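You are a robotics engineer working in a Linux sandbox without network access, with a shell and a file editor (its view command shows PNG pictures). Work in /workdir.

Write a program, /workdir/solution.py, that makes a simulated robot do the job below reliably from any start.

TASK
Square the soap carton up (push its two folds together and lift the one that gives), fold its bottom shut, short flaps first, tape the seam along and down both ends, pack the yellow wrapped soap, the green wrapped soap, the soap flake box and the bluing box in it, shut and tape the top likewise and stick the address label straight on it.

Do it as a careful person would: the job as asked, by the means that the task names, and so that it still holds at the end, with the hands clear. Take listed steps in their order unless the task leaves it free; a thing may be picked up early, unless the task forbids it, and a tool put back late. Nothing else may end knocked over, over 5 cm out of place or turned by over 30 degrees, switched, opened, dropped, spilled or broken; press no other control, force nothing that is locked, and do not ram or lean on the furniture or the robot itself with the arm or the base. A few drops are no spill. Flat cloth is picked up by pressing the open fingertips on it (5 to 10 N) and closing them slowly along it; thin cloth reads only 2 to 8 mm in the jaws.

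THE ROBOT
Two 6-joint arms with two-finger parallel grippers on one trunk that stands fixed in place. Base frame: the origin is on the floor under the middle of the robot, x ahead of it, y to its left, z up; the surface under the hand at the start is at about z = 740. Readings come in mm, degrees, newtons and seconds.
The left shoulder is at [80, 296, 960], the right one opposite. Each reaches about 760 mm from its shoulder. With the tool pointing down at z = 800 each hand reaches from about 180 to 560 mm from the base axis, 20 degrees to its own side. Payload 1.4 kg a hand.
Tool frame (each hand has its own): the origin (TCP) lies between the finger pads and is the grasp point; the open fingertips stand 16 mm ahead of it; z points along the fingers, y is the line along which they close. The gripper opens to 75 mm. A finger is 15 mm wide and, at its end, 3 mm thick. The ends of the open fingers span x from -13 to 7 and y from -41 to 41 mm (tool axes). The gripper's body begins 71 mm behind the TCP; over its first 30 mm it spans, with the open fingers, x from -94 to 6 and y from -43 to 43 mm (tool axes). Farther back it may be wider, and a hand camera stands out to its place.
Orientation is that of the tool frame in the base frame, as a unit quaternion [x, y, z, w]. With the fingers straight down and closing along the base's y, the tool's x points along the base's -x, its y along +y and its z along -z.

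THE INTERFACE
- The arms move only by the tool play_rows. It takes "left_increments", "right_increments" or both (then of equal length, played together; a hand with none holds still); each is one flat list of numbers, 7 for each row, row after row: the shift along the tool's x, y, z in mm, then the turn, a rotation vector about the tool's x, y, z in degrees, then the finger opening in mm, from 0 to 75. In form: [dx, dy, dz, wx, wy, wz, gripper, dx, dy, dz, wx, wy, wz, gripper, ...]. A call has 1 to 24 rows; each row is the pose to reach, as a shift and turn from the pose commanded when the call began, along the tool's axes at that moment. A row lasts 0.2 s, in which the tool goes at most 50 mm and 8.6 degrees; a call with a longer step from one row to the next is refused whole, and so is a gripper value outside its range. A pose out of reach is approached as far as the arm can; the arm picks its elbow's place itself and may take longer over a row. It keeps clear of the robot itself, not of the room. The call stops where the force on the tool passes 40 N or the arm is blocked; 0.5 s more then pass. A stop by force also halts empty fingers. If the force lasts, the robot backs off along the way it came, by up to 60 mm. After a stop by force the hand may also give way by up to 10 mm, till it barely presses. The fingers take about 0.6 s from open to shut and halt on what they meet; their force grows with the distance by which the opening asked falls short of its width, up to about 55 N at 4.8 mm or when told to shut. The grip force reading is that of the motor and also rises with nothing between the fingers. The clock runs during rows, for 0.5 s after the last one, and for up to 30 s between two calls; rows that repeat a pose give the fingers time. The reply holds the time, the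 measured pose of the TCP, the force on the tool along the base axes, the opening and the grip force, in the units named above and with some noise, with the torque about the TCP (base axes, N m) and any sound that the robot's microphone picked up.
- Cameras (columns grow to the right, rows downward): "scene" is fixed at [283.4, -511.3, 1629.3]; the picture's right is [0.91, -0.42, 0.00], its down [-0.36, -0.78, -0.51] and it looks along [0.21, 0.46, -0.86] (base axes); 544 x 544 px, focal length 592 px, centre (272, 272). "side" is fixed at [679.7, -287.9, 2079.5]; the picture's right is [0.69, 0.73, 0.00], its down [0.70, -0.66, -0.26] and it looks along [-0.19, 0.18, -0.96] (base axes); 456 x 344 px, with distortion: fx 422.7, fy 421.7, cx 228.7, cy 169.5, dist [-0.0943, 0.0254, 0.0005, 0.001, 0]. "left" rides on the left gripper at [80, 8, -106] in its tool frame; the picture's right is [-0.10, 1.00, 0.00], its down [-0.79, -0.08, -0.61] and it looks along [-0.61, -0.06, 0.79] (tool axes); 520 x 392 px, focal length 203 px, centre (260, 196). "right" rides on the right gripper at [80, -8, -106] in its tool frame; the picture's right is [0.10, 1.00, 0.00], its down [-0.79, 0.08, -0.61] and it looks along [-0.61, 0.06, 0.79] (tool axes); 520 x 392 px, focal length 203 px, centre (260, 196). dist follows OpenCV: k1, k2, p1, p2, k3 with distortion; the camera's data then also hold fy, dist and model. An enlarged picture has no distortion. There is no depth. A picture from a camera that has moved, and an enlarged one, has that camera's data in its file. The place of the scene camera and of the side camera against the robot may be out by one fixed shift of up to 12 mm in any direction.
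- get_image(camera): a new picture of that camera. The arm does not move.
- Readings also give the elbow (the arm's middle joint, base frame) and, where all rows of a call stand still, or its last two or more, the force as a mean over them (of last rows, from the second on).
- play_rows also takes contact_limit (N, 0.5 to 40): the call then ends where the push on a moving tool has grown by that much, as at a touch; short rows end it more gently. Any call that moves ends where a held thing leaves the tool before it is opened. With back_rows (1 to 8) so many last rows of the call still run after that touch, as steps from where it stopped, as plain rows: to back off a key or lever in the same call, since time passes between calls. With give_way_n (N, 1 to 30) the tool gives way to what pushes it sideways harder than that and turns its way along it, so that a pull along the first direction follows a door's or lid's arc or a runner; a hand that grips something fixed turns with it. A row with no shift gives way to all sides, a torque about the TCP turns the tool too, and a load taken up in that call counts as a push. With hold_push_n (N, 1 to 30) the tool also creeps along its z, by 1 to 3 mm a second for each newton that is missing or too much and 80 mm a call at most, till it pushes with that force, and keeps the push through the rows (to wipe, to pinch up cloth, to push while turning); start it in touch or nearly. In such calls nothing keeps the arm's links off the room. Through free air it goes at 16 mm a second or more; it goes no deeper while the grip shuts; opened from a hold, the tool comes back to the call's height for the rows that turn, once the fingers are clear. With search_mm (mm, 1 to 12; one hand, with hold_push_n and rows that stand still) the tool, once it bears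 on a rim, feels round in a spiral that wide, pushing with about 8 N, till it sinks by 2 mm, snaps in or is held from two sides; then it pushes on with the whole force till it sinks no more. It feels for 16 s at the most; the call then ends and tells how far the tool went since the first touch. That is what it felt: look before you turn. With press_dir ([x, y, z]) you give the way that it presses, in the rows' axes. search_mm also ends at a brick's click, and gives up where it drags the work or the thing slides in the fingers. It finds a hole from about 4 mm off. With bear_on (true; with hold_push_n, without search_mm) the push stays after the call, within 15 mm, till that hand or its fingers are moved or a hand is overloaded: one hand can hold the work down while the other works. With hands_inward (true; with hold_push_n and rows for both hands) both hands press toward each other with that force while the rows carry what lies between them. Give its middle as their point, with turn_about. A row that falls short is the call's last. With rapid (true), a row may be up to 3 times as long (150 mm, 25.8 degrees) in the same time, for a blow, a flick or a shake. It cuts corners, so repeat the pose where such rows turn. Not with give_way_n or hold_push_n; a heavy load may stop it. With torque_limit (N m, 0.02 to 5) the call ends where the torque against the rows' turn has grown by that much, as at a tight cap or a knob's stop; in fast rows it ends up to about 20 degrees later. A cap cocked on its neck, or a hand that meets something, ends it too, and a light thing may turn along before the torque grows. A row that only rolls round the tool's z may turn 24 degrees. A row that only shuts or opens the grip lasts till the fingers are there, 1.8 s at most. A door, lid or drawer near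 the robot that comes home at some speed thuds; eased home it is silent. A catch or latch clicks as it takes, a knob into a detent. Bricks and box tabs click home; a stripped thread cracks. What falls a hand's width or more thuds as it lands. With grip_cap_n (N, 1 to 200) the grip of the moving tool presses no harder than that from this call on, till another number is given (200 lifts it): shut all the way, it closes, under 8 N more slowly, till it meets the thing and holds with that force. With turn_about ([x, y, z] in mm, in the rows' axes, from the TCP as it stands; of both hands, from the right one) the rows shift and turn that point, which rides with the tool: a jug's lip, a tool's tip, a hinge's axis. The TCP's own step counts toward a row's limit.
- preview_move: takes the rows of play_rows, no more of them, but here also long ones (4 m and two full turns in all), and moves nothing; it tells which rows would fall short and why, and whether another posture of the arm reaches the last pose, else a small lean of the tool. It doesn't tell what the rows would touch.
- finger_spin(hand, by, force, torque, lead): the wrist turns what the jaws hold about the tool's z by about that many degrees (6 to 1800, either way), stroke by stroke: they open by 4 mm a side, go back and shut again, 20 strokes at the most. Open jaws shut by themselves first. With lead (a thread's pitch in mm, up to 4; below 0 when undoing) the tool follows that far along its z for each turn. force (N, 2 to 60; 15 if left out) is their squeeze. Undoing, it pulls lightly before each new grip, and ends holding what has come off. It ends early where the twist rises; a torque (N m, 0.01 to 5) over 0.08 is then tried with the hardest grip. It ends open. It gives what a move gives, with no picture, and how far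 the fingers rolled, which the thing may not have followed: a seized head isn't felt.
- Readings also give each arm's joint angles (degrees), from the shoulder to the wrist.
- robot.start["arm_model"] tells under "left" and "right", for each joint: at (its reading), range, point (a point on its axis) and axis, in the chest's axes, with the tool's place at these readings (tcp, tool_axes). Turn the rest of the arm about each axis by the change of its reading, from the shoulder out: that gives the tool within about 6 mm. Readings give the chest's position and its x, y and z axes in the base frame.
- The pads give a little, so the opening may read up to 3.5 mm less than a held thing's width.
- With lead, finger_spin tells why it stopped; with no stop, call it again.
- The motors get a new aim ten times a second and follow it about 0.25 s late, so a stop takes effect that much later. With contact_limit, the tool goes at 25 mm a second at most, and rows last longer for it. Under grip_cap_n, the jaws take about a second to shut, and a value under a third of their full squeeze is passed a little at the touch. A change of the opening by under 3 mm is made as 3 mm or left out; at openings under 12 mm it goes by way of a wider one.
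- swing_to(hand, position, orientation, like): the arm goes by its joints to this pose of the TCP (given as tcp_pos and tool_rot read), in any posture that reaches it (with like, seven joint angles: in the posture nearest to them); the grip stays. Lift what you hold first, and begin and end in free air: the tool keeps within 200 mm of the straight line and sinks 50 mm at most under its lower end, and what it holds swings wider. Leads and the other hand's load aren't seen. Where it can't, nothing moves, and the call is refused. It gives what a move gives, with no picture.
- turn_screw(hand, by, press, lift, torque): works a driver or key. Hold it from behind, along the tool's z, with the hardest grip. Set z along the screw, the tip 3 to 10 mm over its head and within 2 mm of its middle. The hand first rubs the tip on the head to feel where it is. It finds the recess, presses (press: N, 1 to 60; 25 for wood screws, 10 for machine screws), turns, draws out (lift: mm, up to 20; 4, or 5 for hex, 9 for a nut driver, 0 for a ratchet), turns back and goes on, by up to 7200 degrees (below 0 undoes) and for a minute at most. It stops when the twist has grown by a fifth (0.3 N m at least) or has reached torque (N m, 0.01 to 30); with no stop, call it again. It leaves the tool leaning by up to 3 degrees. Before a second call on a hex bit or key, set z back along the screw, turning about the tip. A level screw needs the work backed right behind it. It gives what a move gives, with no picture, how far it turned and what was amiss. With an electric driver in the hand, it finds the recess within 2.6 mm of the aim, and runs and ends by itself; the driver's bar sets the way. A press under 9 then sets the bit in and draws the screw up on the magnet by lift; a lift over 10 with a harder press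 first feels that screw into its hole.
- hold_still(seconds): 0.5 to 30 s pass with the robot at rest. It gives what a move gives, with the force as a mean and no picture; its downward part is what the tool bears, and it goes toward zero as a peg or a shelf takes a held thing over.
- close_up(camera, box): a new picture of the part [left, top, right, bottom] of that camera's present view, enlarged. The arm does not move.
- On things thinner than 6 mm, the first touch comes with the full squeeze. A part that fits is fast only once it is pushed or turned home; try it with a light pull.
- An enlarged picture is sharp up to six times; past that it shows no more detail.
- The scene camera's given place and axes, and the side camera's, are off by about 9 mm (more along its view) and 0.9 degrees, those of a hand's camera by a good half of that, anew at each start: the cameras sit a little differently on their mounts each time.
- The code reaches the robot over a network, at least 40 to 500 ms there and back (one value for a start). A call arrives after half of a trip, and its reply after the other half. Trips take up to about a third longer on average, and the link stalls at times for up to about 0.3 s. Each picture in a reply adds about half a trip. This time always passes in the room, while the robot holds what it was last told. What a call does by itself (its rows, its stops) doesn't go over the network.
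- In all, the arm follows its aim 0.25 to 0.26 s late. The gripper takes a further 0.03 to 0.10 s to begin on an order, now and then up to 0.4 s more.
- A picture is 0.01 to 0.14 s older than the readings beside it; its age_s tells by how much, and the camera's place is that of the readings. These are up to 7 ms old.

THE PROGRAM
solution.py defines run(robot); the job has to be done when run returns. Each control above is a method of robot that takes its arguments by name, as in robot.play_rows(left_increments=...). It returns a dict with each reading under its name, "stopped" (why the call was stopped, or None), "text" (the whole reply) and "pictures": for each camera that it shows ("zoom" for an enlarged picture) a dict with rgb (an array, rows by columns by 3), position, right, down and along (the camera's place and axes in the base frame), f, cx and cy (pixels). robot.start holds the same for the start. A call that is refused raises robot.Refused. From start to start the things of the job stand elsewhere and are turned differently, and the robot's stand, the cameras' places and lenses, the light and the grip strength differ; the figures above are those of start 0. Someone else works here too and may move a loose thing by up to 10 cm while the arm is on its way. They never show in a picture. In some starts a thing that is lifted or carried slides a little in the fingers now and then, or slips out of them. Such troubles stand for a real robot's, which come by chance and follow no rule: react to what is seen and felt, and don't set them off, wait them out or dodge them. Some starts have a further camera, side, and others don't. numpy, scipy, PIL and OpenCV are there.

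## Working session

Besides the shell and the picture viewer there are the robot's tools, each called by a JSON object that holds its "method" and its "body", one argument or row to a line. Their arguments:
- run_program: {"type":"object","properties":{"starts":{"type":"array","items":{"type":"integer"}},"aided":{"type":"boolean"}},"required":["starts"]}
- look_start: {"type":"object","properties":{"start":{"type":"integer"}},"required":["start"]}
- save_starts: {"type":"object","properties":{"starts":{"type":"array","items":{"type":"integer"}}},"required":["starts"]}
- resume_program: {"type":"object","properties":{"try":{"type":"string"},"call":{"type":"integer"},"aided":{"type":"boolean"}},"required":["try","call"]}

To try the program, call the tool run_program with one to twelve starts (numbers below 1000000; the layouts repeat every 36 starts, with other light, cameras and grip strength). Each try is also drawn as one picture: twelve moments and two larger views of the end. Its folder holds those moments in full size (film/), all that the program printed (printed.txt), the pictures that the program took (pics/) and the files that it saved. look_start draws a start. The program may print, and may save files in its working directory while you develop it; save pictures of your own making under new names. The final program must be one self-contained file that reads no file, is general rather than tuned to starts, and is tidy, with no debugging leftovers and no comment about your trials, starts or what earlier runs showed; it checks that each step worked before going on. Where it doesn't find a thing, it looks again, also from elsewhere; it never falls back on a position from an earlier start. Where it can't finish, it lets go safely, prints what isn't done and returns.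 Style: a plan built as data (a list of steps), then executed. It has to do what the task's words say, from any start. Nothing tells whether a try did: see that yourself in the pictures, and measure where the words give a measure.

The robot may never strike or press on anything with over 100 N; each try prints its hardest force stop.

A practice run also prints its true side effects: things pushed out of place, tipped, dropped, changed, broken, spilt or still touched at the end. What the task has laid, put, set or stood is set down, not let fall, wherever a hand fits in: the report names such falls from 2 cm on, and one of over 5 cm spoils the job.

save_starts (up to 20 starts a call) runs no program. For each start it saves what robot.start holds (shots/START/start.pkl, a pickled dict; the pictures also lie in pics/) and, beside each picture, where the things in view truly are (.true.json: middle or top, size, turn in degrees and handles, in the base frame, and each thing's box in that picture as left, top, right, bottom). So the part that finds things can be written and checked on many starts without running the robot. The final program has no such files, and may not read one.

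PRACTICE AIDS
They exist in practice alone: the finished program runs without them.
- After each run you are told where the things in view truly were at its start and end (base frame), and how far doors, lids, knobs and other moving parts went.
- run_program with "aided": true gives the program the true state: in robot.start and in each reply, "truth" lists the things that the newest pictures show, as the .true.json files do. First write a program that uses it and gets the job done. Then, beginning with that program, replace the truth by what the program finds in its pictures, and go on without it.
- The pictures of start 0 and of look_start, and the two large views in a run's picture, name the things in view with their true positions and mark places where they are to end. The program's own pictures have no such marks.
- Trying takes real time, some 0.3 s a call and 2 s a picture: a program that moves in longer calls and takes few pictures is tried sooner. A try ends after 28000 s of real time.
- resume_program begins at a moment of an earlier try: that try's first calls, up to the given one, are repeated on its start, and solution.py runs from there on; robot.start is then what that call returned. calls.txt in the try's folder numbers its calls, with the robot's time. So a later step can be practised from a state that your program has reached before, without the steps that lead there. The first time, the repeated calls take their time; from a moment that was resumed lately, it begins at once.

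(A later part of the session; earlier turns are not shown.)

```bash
    changes = itertools.product(range(-80, 41, 20), range(-60, 141, 20), range(0, 61, 6))
    for cost, x, y, yaw in sorted((math.hypot(x, y) / 25 + yaw / 12, x, y, yaw) for x, y, yaw in changes):
        if cost > best[0]:
            break
        gun = (near @ middle @ Pose(R=rz(yaw))).shifted((x, y, 0)) @ middle.inv()
        if job.rig.room("right", gun @ FOR_TAPING) < 0 or not job.table.holds(gun([ROLL, (-225, HANDLE_Y, 0)]), 10).all():
            continue
        crowded = max(0, 15 - clearances(placed(gun, GUN_BALLS), others).min())
        best = min(best, (cost + gun_strain(job, gun, FOR_TAPING) + crowded, gun), key=lambda option: option[0])
    if not best[1]:
        raise Trouble("no place to take the tape gun from")
    return best[1]


def ready_gun(job):
    if gun_strain(job, job.gun, FOR_TAPING) > 9:
        shift_gun(job, handy_gun_pose(job, job.gun))


def return_gun(job):
    for _ in range(3):
        pose = see_close(job, gun_model(), job.gun @ Pose(ROLL), 380, "right")
        job.gun = pose @ Pose(-ROLL) if pose else search(job, find_gun, "tape gun")
        far, turned = (job.gun @ Pose(GUN_MIDDLE)).gap(job.gun_home @ Pose(GUN_MIDDLE))
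        if far < 25 and turned < 15:
            return
        shift_gun(job, job.gun_home)
    raise Trouble("the tape gun is not back in its place")


def far_hold(box, x, gap=0.0):
    """The closed left hand on the far flap, out of the gun's way."""
    return touching(leaning(box, *x[1:]), box((66, 105 * np.tanh(x[0] / 105), LONG_HINGE + BOARD / 2)), UP, gap)


def far_hold_plan(job):
    box = job.carton.pose
    guns = [gun_at(box, *place) for place in ((40, 12, 85), (123, 12, 46), (136, -56, 42), (165, -30, 46))]

    def stances(x):
        return [Stance({"left": far_hold(box, x), "right": gun @ FOR_TAPING}, carton_blocks(box, SHUT), {"right": 22},
                       placed(gun, GUN_BALLS)) for gun in guns]

    x, left = tune(stances, (60, 40, 40, -60), (60, 25, 25, 40), job.obstacles("carton", "gun"))
    log('  far hold', x, round(left, 1))  # DEV
    return functools.partial(far_hold, box, x)


def run_tape(job, across, hold):
    """Rolls the tape up the right end, along the seam and down the left end, and cuts it.
    The left hand keeps the flaps down: across the seam at first, then on the far flap."""
    rig, box, top, steep, low = job.rig, job.carton.pose, -3.0, 86, 42

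    def gun(along, height, rise, push=0.0, press=0.0):
        return bearing(job, gun_at(box, along, top + height, rise), box.R @ vec(0, push, -press))

    def roller():
        return (box.inv() @ rig.pose("right") @ job.holding["right"][1].inv()).p - (0, 0, LONG_HINGE + BOARD / 2)

    def holding(pose, push, press):
        return pushing("left", pose, box.R @ vec(0, push, -press))

    job.travel({"right": gun(-165, -45, steep)}, rest=1)
    dev_gun(job, 'ready')  # DEV
    rig.heard.clear()
    rig.go("right", gun(-160, -54, steep), gun(-140, -54, steep), step=15)
    rig.both([{"right": gun(-135, -54, steep, 6), "left": holding(across, -2.5, 12)}], step=10, rest=1)
    right_end = roller()[1]
    dev_gun(job, 'wall')  # DEV
    rig.go("right", gun(right_end, -18, steep, 6), step=10)
    rig.go("right", gun(right_end, 18, steep, 4.5), step=5)
    dev_gun(job, 'over')  # DEV
    rig.both([{"right": gun(right_end + 23, 24, steep), "left": holding(across, 0, 12)}], step=10)
    rig.go("right", gun(right_end + 25, 12, steep, 0.5, 5), step=8)
    dev_gun(job, 'down')  # DEV
    rig.go("right", gun(-25, 12, 90, 0.5, 5), step=14)
    top += roller()[2] - ROLLER
    dev_gun(job, 'mid')  # DEV
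    rig.go("left", across.shifted(25 * UP), step=25)
    job.travel({"left": hold(25)}, {"left": 0})
    rig.go("left", hold(), holding(hold(), 0, 9), step=12, rest=1)
    rig.go("right", gun(40, 12, 85, 0.5, 5), gun(112, 12, 48, 0.5, 5), step=14)
    dev_gun(job, 'end')  # DEV
    left_end = right_end + 2 * (HALF_LENGTH + BOARD / 2 + ROLLER) - 1
    rig.go("right", gun(left_end + 2, 12, low, 0.5, 4), step=5)
    dev_gun(job, 'drop')  # DEV
    rig.go("right", gun(left_end + 3, -7, low), step=8)
    rig.both([{"right": gun(left_end, -7, low, -5.5), "left": holding(hold(), 2, 9)}], step=8, rest=1)
    dev_gun(job, 'wall2')  # DEV
    rig.go("right", gun(left_end, -60, low, -5.5), step=10, rest=1)
    dev_gun(job, 'bottom')  # DEV
    whole = "rip" in rig.heard and "snap" not in rig.heard
    rig.both([{"right": gun(left_end + 14, -56, low), "left": holding(hold(), 0, 9)}], step=15)
    rig.go("left", hold(20), hold(20).shifted(box.R @ vec(45, 0, 45)), step=25)
    rig.go("right", gun(left_end + 45, 20, 52), gun(165, 65, 80), gun(60, 70, 90), step=25)
    dev_gun(job, 'cut')  # DEV
    return whole and "snap" in rig.heard


def tape(job):
    ready_gun(job)
    across, hold = press_flaps_shut(job), far_hold_plan(job)
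    take_gun(job, FOR_TAPING)
    rest = job.gun
    job.rig.go("right", bearing(job, rest.shifted(60 * UP)), step=20)
    taped = run_tape(job, across, hold)
    lay_gun(job, rest)
    stand_back(job)
    see_carton(job, "far", "near")
    if not taped or min(job.carton.upper["far"], job.carton.upper["near"]) < 82:
        raise Trouble("the tape does not run the whole way")
    job.carton.upper = dict(SHUT)
E
cat > src/p_label.py <<'E'

# ---------------------------------------------------------------- the label

LABEL_PLACE = Pose((-40, 5, LONG_HINGE + BOARD / 2), rz(-90))


def label_grasp(tilt, depth=16):
    """The left hand on the label's free end, in the label's frame."""
    axes = tool_axes((cos(tilt), 0, -sin(tilt)), (0, 1, 0))
    return Pose(vec(depth - LABEL[0] / 2, 0, 0) - axes @ vec(0, 0, 16), axes)


def take_label(job):
    rig, grasp = job.rig, label_grasp(25)
    for _ in range(3):
        expected = job.feeder
        job.travel({"left": expected @ Pose((-55, 0, 18)) @ grasp}, {"left": 22}, rest=2)
        pose = see_close(job, label_model(), expected, 180, "left")
        job.feeder = pose or search(job, find_label, "label")
        if pose and np.dot(pose.gap(expected), (1, 1)) < 18:
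            break
    else:
        raise Trouble("the label does not stay in place")
    for back, step in ((25, 15), (0, 8)):
        pose = job.feeder @ Pose((-back, 0, 0)) @ grasp
        rig.go("left", pose, step=step, rest=1)
        rig.settle("left", pose)
    rig.set_grip("left", 0, rest=4, grip_cap_n=200)
    st(rig, 'label grip')  # DEV
    offset = job.feeder.inv()(rig.pose("left").p) - grasp.p
    rig.go("left", *[job.feeder @ Pose((-back, 0, up)) @ grasp for back, up in ((10, 10), (25, 25), (40, 45), (50, 80))], step=8)
    st(rig, 'label off')  # DEV
    if rig.opening("left") < 0.15:
        raise Trouble("the fingers missed the label")
    balls = np.array([(x, y, (-57 - x) / 3, 14) for x in (-20, 15, 48) for y in (-26, 0, 26)])
    job.take_up("left", "label", grasp.shifted(offset * (1, 1, 0)), balls)


def stick_label(job):
    """The left hand lays the label's far end on the carton, the right presses it on, and then all of it."""
    rig = job.rig
    if "left" not in job.holding:
        take_label(job)
    offset = Pose(job.holding["left"][1].p - label_grasp(25).p)

    def laying(tilt, forth, up):
        return job.carton.pose @ LABEL_PLACE @ Pose((forth, 0, up)) @ offset @ label_grasp(tilt)

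    def finger(along, gap=0.0, across=0.0):
        box = job.carton.pose
        return touching(leaning(box, -25, -22, -60), (box @ LABEL_PLACE)((along, across, 0)), UP, gap)

    def press(along, across=0.0):
        rig.go("right", finger(along, 20, across), finger(along, 0, across),
               pushing("right", finger(along, 0, across), -6 * UP), step=13, rest=2)

    approach(job, lambda: ({"left": laying(10, 8, 85), "right": finger(110, 60)}, None), {"right": 0})
    rig.go("left", laying(10, 8, 62), step=12, rest=1)
    rig.settle("left", laying(10, 8, 62), within=1)
    lag = Pose(rig.aim["left"].p - rig.pose("left").p)
    rig.go("left", *[lag @ laying(*place) for place in ((10, 7, 38), (20, 3, 22), (30, 0, 6))], step=7, rest=1)
    press(42)
    rig.set_grip("left", 14, rest=2, may_stop=True)
    job.let_be("left", None)
    rig.go("left", laying(30, -15, 6), step=5)
    rig.go("left", laying(30, -40, 8), laying(30, -75, 45), step=15)
    for along in (14, -14, -43):
        rig.go("right", rig.pose("right").shifted(10 * UP), step=14)
        press(along)
    rig.go("right", finger(-43, 30), finger(20, 80), step=20)


def check_label(job):
    stand_back(job)
    see_carton(job)
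    goal = job.carton.pose @ LABEL_PLACE
    model = Model([Block(Pose(), LABEL)], 10)
    model.add_spots("white", 1.0, np.linspace(-50, 50, 8), (-33, 33), [0.2])
    pose, match = best_fit(job.rig.look_at(goal.p, 260), model, [goal], 140, 32, 30)
    log('label on carton', goal.inv()(pose.p), goal.gap(pose), match)  # DEV
    if match < THING_MATCH or goal.gap(pose)[1] > 8:
        raise Trouble("the label does not lie straight on the carton")
E
cat > src/y_run.py <<'E'

# ---------------------------------------------------------------- the plan

def closing(end):
    return [(f"fold the {end}'s short flaps", fold_short_flaps),
            (f"fold the {end}'s far long flap", fold_long_flap, "far"),
            (f"fold the {end}'s near long flap", fold_long_flap, "near"),
            (f"tape the {end}", tape)]


PLAN = [("find the things", survey),
        ("make room", make_room),
        ("draw the flat carton near", draw_near),
        ("square the carton up", square_up),
        ("turn it bottom up", turn_bottom_up),
        *closing("bottom"),
        ("turn it upright", turn_upright),
        *[(f"pack the {name}", pack, name) for name in GOODS],
        *closing("top"),
        ("put the tape gun back", return_gun),
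        ("stick the label on", stick_label),
        ("check the label", check_label)]
E
python3 - <<'E'
p='/workdir/src/j_job.py'; s=open(p).read()
s=s.replace("self.square_at = self.drag_by = self.work = self.zone = None","self.square_at = self.route = self.work = self.zone = self.keeping = None")
s=s.replace('''        if self.carton:
            things["carton"] = self.carton.blocks()
        return things
''','''        if self.carton:
            things["carton"] = self.carton.blocks()
        carried = [name for name, _ in self.holding.values()]
        return {name: blocks for name, blocks in things.items() if name not in carried}

    def take_up(self, hand, name, grasp, balls):
        self.holding[hand], self.rig.held[hand] = (name, grasp), placed(grasp.inv(), balls)

    def let_be(self, hand, place):
        name, self.rig.held[hand] = self.holding.pop(hand)[0], NOTHING
        if name in GOODS:
            self.goods[name] = place
        if name == "gun":
            self.gun = place
''')
s=s.replace("reach=16, swing=5, hands_busy=False):","reach=16, swing=5):").replace('''        if hands_busy:
            break
        stand_back(job)
''','''        if job.keeping or job.holding or job.pressing:
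            break
        stand_back(job)
''').replace("        self.holding = {}\n","        self.holding, self.pressing = {}, False\n")
s=s.replace("def approach(job, plan, grips):","def approach(job, plan, grips, *flaps):").replace("if see_carton(job) < 7:","if see_carton(job, *flaps) < 7:")
open(p,'w').write(s)
p='/workdir/src/n_flaps.py'; s=open(p).read()
s=s.replace(", hands_busy=bool(job.keeping))",")").replace("    job.carton.upper = dict(SHUT)\n","    job.carton.upper, job.pressing = dict(SHUT), True\n")
open(p,'w').write(s)
p='/workdir/src/o_tape.py'; s=open(p).read()
s=s.replace("    lay_gun(job, rest)\n","    job.pressing = False\n    lay_gun(job, rest)\n").replace("FOR_TAPING, FOR_SHIFTING = gun_grasp(178, 10, True), gun_grasp(225, 0, False)","FOR_TAPING = gun_grasp(178, 10, True)")
open(p,'w').write(s)
p='/workdir/src/a_base.py'; s=open(p).read()
s=s.replace("import functools\n","import functools\nimport itertools\n")
open(p,'w').write(s)
p='/workdir/src/e_plan.py'; s=open(p).read()
s=s.replace("self.poses, self.work, self.openings, self.held = poses, list(work), openings or {}, held","self.poses, self.work, self.openings, self.held, self.others = poses, list(work), openings or {}, held, []")
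s=s.replace("parts.append(14 - clearances(bodies[-1], obstacles + ROBOT))","parts.append(14 - clearances(bodies[-1], obstacles + stance.others + ROBOT))")
open(p,'w').write(s)
E
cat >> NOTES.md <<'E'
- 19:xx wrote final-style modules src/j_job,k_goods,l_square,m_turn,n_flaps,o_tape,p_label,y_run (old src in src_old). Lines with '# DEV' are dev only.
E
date
```

```text
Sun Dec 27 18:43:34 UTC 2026
```

```bash
cd /workdir && wc -l src/*.py dev/dbg.py && cat mk
```

```text
   170 src/a_base.py
    68 src/b_shape.py
   238 src/c_calib.py
   164 src/d_rig.py
   178 src/e_plan.py
    52 src/f_carton.py
    20 src/g_gun.py
   166 src/h_see.py
   184 src/i_things.py
   162 src/j_job.py
   157 src/k_goods.py
   212 src/l_square.py
    96 src/m_turn.py
   150 src/n_flaps.py
   186 src/o_tape.py
    82 src/p_label.py
    22 src/y_run.py
   125 dev/dbg.py
  2432 total
#!/bin/sh
cd /workdir; cat src/[a-y]_*.py dev/dbg.py "$@" > solution.py; python3 -m py_compile solution.py; date +%T
```

```bash
cd /workdir && cat src/a_base.py src/b_shape.py
```

```text
import functools
import itertools
import math
import re

import cv2
import numpy as np
from scipy.spatial.distance import cdist
from scipy.spatial.transform import Rotation

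HANDS = ("left", "right")
CAMERAS = ("scene", *HANDS)
OTHER = {"left": "right", "right": "left"}
TABLE = 740.0


# ---------------------------------------------------------------- geometry

def vec(*values):
    return np.array(values, float)


def unit(v):
    return np.asarray(v, float) / np.linalg.norm(v)


def turn(rotvec):
    """Rotation matrix of a rotation vector in degrees."""
    return cv2.Rodrigues(np.radians(np.asarray(rotvec, float)))[0]


def turn_of(matrix):
    return np.degrees(Rotation.from_matrix(matrix).as_rotvec())


def cos(angle):
    return math.cos(math.radians(angle))


def sin(angle):
    return math.sin(math.radians(angle))


def rx(a):
    return np.array([[1, 0, 0], [0, cos(a), -sin(a)], [0, sin(a), cos(a)]])


def ry(a):
    return np.array([[cos(a), 0, sin(a)], [0, 1, 0], [-sin(a), 0, cos(a)]])


def rz(a):
    return np.array([[cos(a), -sin(a), 0], [sin(a), cos(a), 0], [0, 0, 1]])


def heading(v):
    return math.degrees(math.atan2(v[1], v[0]))


def wrap(angle, period=360.0):
    return (angle + period / 2) % period - period / 2


def tool_axes(z, x):
    """Tool frame with the fingers along z and its x as near to x as can be."""
    z = unit(z)
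    x = unit(np.asarray(x, float) - z * np.dot(z, x))
    return np.column_stack([x, np.cross(z, x), z])


DOWN = ry(180)
UP = vec(0, 0, 1)


class Pose:
    """A place p and axes R; pose @ pose chains, pose(points) maps points."""

    def __init__(self, p=(0, 0, 0), R=np.eye(3)):
        self.p, self.R = np.array(p, float), np.array(R, float)

    def __matmul__(self, other):
        return Pose(self(other.p), self.R @ other.R)

    def __call__(self, points):
        return np.asarray(points, float) @ self.R.T + self.p

    def inv(self):
        return Pose(-self.R.T @ self.p, self.R.T)

    def shifted(self, shift):
        return Pose(self.p + shift, self.R)

    def backed(self, distance):
        return self.shifted(-distance * self.R[:, 2])

    def towards(self, other, share):
        twist = turn_of(self.R.T @ other.R)
        return Pose(self.p + share * (other.p - self.p), self.R @ turn(share * twist))

    def gap(self, other):
        return np.linalg.norm(other.p - self.p), np.linalg.norm(turn_of(self.R.T @ other.R))


# ---------------------------------------------------------------- the arms

SIDE = {"left": -1, "right": 1}
SAFE_RANGE = np.array([[-100, 120], [-60, 110], [32, 168], [-86, 86], [5, 175], [-116, 116.0]])
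UPPER_ARM, FOREARM, WRIST = vec(0, 0, 264), vec(-60, 0, 245), vec(0, 0, 73.9)
WRIST_TO_TCP = vec(44, 0, 166.4)


def arm_base(hand):
    return vec(60, -300 * SIDE[hand], 960)


def arm_frames(hand, q):
    """Frames of upper arm, forearm, wrist link and tool for six joint angles."""
    s = SIDE[hand]
    upper = Pose(arm_base(hand), rz(s * q[0])) @ Pose((20, 0, 0), ry(q[1]))
    fore = upper @ Pose(UPPER_ARM, ry(q[2]))
    wrist = fore @ Pose(FOREARM, ry(q[3]))
    tool = wrist @ Pose(WRIST, rx(s * (q[4] - 90)) @ rz(s * q[5])) @ Pose(WRIST_TO_TCP)
    return upper, fore, wrist, tool


def forward(hand, q):
    return arm_frames(hand, q)[-1]


def inverse(hand, pose):
    """Joint angles for a tool pose; too far away, the elbow angle comes out too small."""
    s = SIDE[hand]
    centre = pose(-WRIST_TO_TCP) - arm_base(hand)
    yaw = heading(centre)
    local = rz(-yaw) @ pose.R
    lean = math.degrees(math.asin(min(1, max(-1, -local[1, 2]))))
    pitch = wrap(heading(local[[2, 0], 2]) - 135) + 135
    roll = heading(((ry(pitch) @ rx(lean)).T @ local)[:, 0])
    out = math.hypot(centre[0], centre[1]) - 20 - WRIST[2] * sin(pitch)
    up = centre[2] - WRIST[2] * cos(pitch)
    a, b = UPPER_ARM[2], math.hypot(FOREARM[0], FOREARM[2])
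    bend_cos = (out ** 2 + up ** 2 - a * a - b * b) / (2 * a * b)
    bend = math.degrees(math.acos(min(1, max(-1, bend_cos))))
    shoulder = heading((up, out)) - heading((a + b * cos(bend), b * sin(bend)))
    elbow = bend + heading((FOREARM[2], -FOREARM[0])) - 100 * max(0.0, bend_cos - 1)
    return vec(s * yaw, shoulder, elbow, pitch - shoulder - elbow, 90 + s * lean, s * roll)


def sag(q):
    """How far the joints give under the arm's own weight, beyond their readings."""
    pitch = q[1] + q[2] + q[3]
    hang = 0.9 * sin(pitch) * cos(q[4] - 90) + 0.5 * sin(pitch) - 0.22 * cos(pitch)
    lean = 0.5 * cos(pitch) * -sin(q[4] - 90)
    fore = 3.2 * sin(q[1] + q[2] - 14) + hang
    upper = 8.0 * sin(q[1]) + fore
    return vec(0, 0.04 * upper, 0.04 * fore, 0.45 * hang + 0.14 * np.tanh(hang / 0.05),
               0.45 * lean + 0.14 * np.tanh(lean / 0.05), 0)


FRICTION = vec(0.22, 0.52, 0.55, 0.38, 0.45, 0.42)
STIFFNESS = vec(80, 80, 80, 10, 10, 10)
TIP = vec(0, 0, 15)


def pushing(hand, pose, force, point=TIP):
    """The pose to command so that the soft arm stands at pose, exerting force at a tool point."""
    q = inverse(hand, pose)
    slopes = np.array([forward(hand, q + d)(point) - forward(hand, q - d)(point) for d in 0.5 * np.eye(6)])
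    torques = np.degrees(slopes) @ np.asarray(force, float) / 1000
    return forward(hand, q + np.degrees(torques / STIFFNESS))

# ---------------------------------------------------------------- shapes and clearance

class Block:
    """A block: the pose of its middle and its size along that pose's axes."""

    def __init__(self, pose, size):
        self.pose, self.size = pose, np.array(size, float)

    def corners(self):
        return self.pose(self.size / 2 * np.array([(x, y, z) for x in (-1, 1) for y in (-1, 1) for z in (-1, 1)]))

    def moved(self, pose):
        return Block(pose @ self.pose, self.size)

    def dots(self):
        """Balls without a radius, all over the block."""
        xs, ys, zs = (np.linspace(-s / 2, s / 2, 2 + int(s / 30)) for s in self.size)
        return placed(self.pose, np.array([(x, y, z, 0) for x in xs for y in ys for z in zs]))


def span(frame, xs, ys, zs):
    """The block between these bounds along the axes of a frame."""
    return Block(frame @ Pose(np.mean([xs, ys, zs], axis=1)), np.ptp([xs, ys, zs], axis=1))


FINGER_SECTIONS = ((12.5, 3, -9), (5, 4, -16), (-4, 6, -25), (-14, 8, -34), (-25, 13, -45), (-38, 19, -60), (-54, 26, -94))
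FINGER_BALLS = np.array([[x, thick - r, z, r] for z, thick, back in FINGER_SECTIONS for r in [max(3.5, thick / 2)]
                         for x in np.linspace(8 - r, back + r, 2 + int((8 - back) / (2 * r + 12)))])
BODY_BALLS = np.array([[x, y, -75, 14] for x in (-80, -55, -30, -5) for y in (-30, 0, 30)]
                      + [[-44, 0, z, 31] for z in (-105, -135, -170)]
                      + [[-80, 0, -100, 15], [88, 0, -121, 19]] + [[x, 0, -122, 6] for x in range(0, 70, 11)], float)
WRIST_BALLS = np.array([[0, 0, 0, 38], [0, 0, 40, 34], [-50, 0, 74, 34], [0, 0, 74, 34]], float)
ARM_BALLS = np.array([[-60, 0, z, 36] for z in (60, 110, 160, 205)] + [[0, 0, 0, 48]], float)
UPPER_BALLS = np.array([[0, 0, z, 46] for z in range(0, 264, 44)], float)
NOTHING = np.zeros((0, 4))


def placed(pose, balls):
    return np.column_stack([pose(balls[:, :3]), balls[:, 3]])


@functools.lru_cache(maxsize=None)
def gripper_balls(opening):
    finger = FINGER_BALLS + (0, opening / 2, 0, 0)
    return np.vstack([np.stack([finger, finger * (1, -1, 1, 1)], 1).reshape(-1, 4), BODY_BALLS])


def hand_balls(hand, pose, opening, q):
    """Balls (centre, radius) that cover fingers, gripper, camera and forearm; the fingertips come first."""
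    _, fore, wrist, _ = arm_frames(hand, q)
    return np.vstack([placed(pose, gripper_balls(opening)), placed(wrist, WRIST_BALLS), placed(fore, ARM_BALLS)])


def clearances(balls, blocks):
    """For each ball, its distance from the nearest of the blocks."""
    places, axes, sizes = (np.array(v) for v in zip(*[(b.pose.p, b.pose.R, b.size) for b in blocks]))
    excess = np.abs((balls[:, :3] - places[:, None]) @ axes) - sizes[:, None] / 2
    return (np.sqrt((np.maximum(excess, 0) ** 2).sum(2)) + np.minimum(excess.max(2), 0)).min(0) - balls[:, 3]


def balls_apart(a, b):
    return (cdist(a[:, :3], b[:, :3]) - b[:, 3]).min(1) - a[:, 3]


ROBOT = [Block(Pose((45, 0, 825)), (250, 880, 66)), Block(Pose((-30, 0, 1200)), (70, 70, 700)),
         Block(Pose((65, 300, 930)), (100, 100, 150)), Block(Pose((65, -300, 930)), (100, 100, 150))]
TABLE_TOP = Block(Pose((600, 0, TABLE - 50)), (800, 2000, 100))
```

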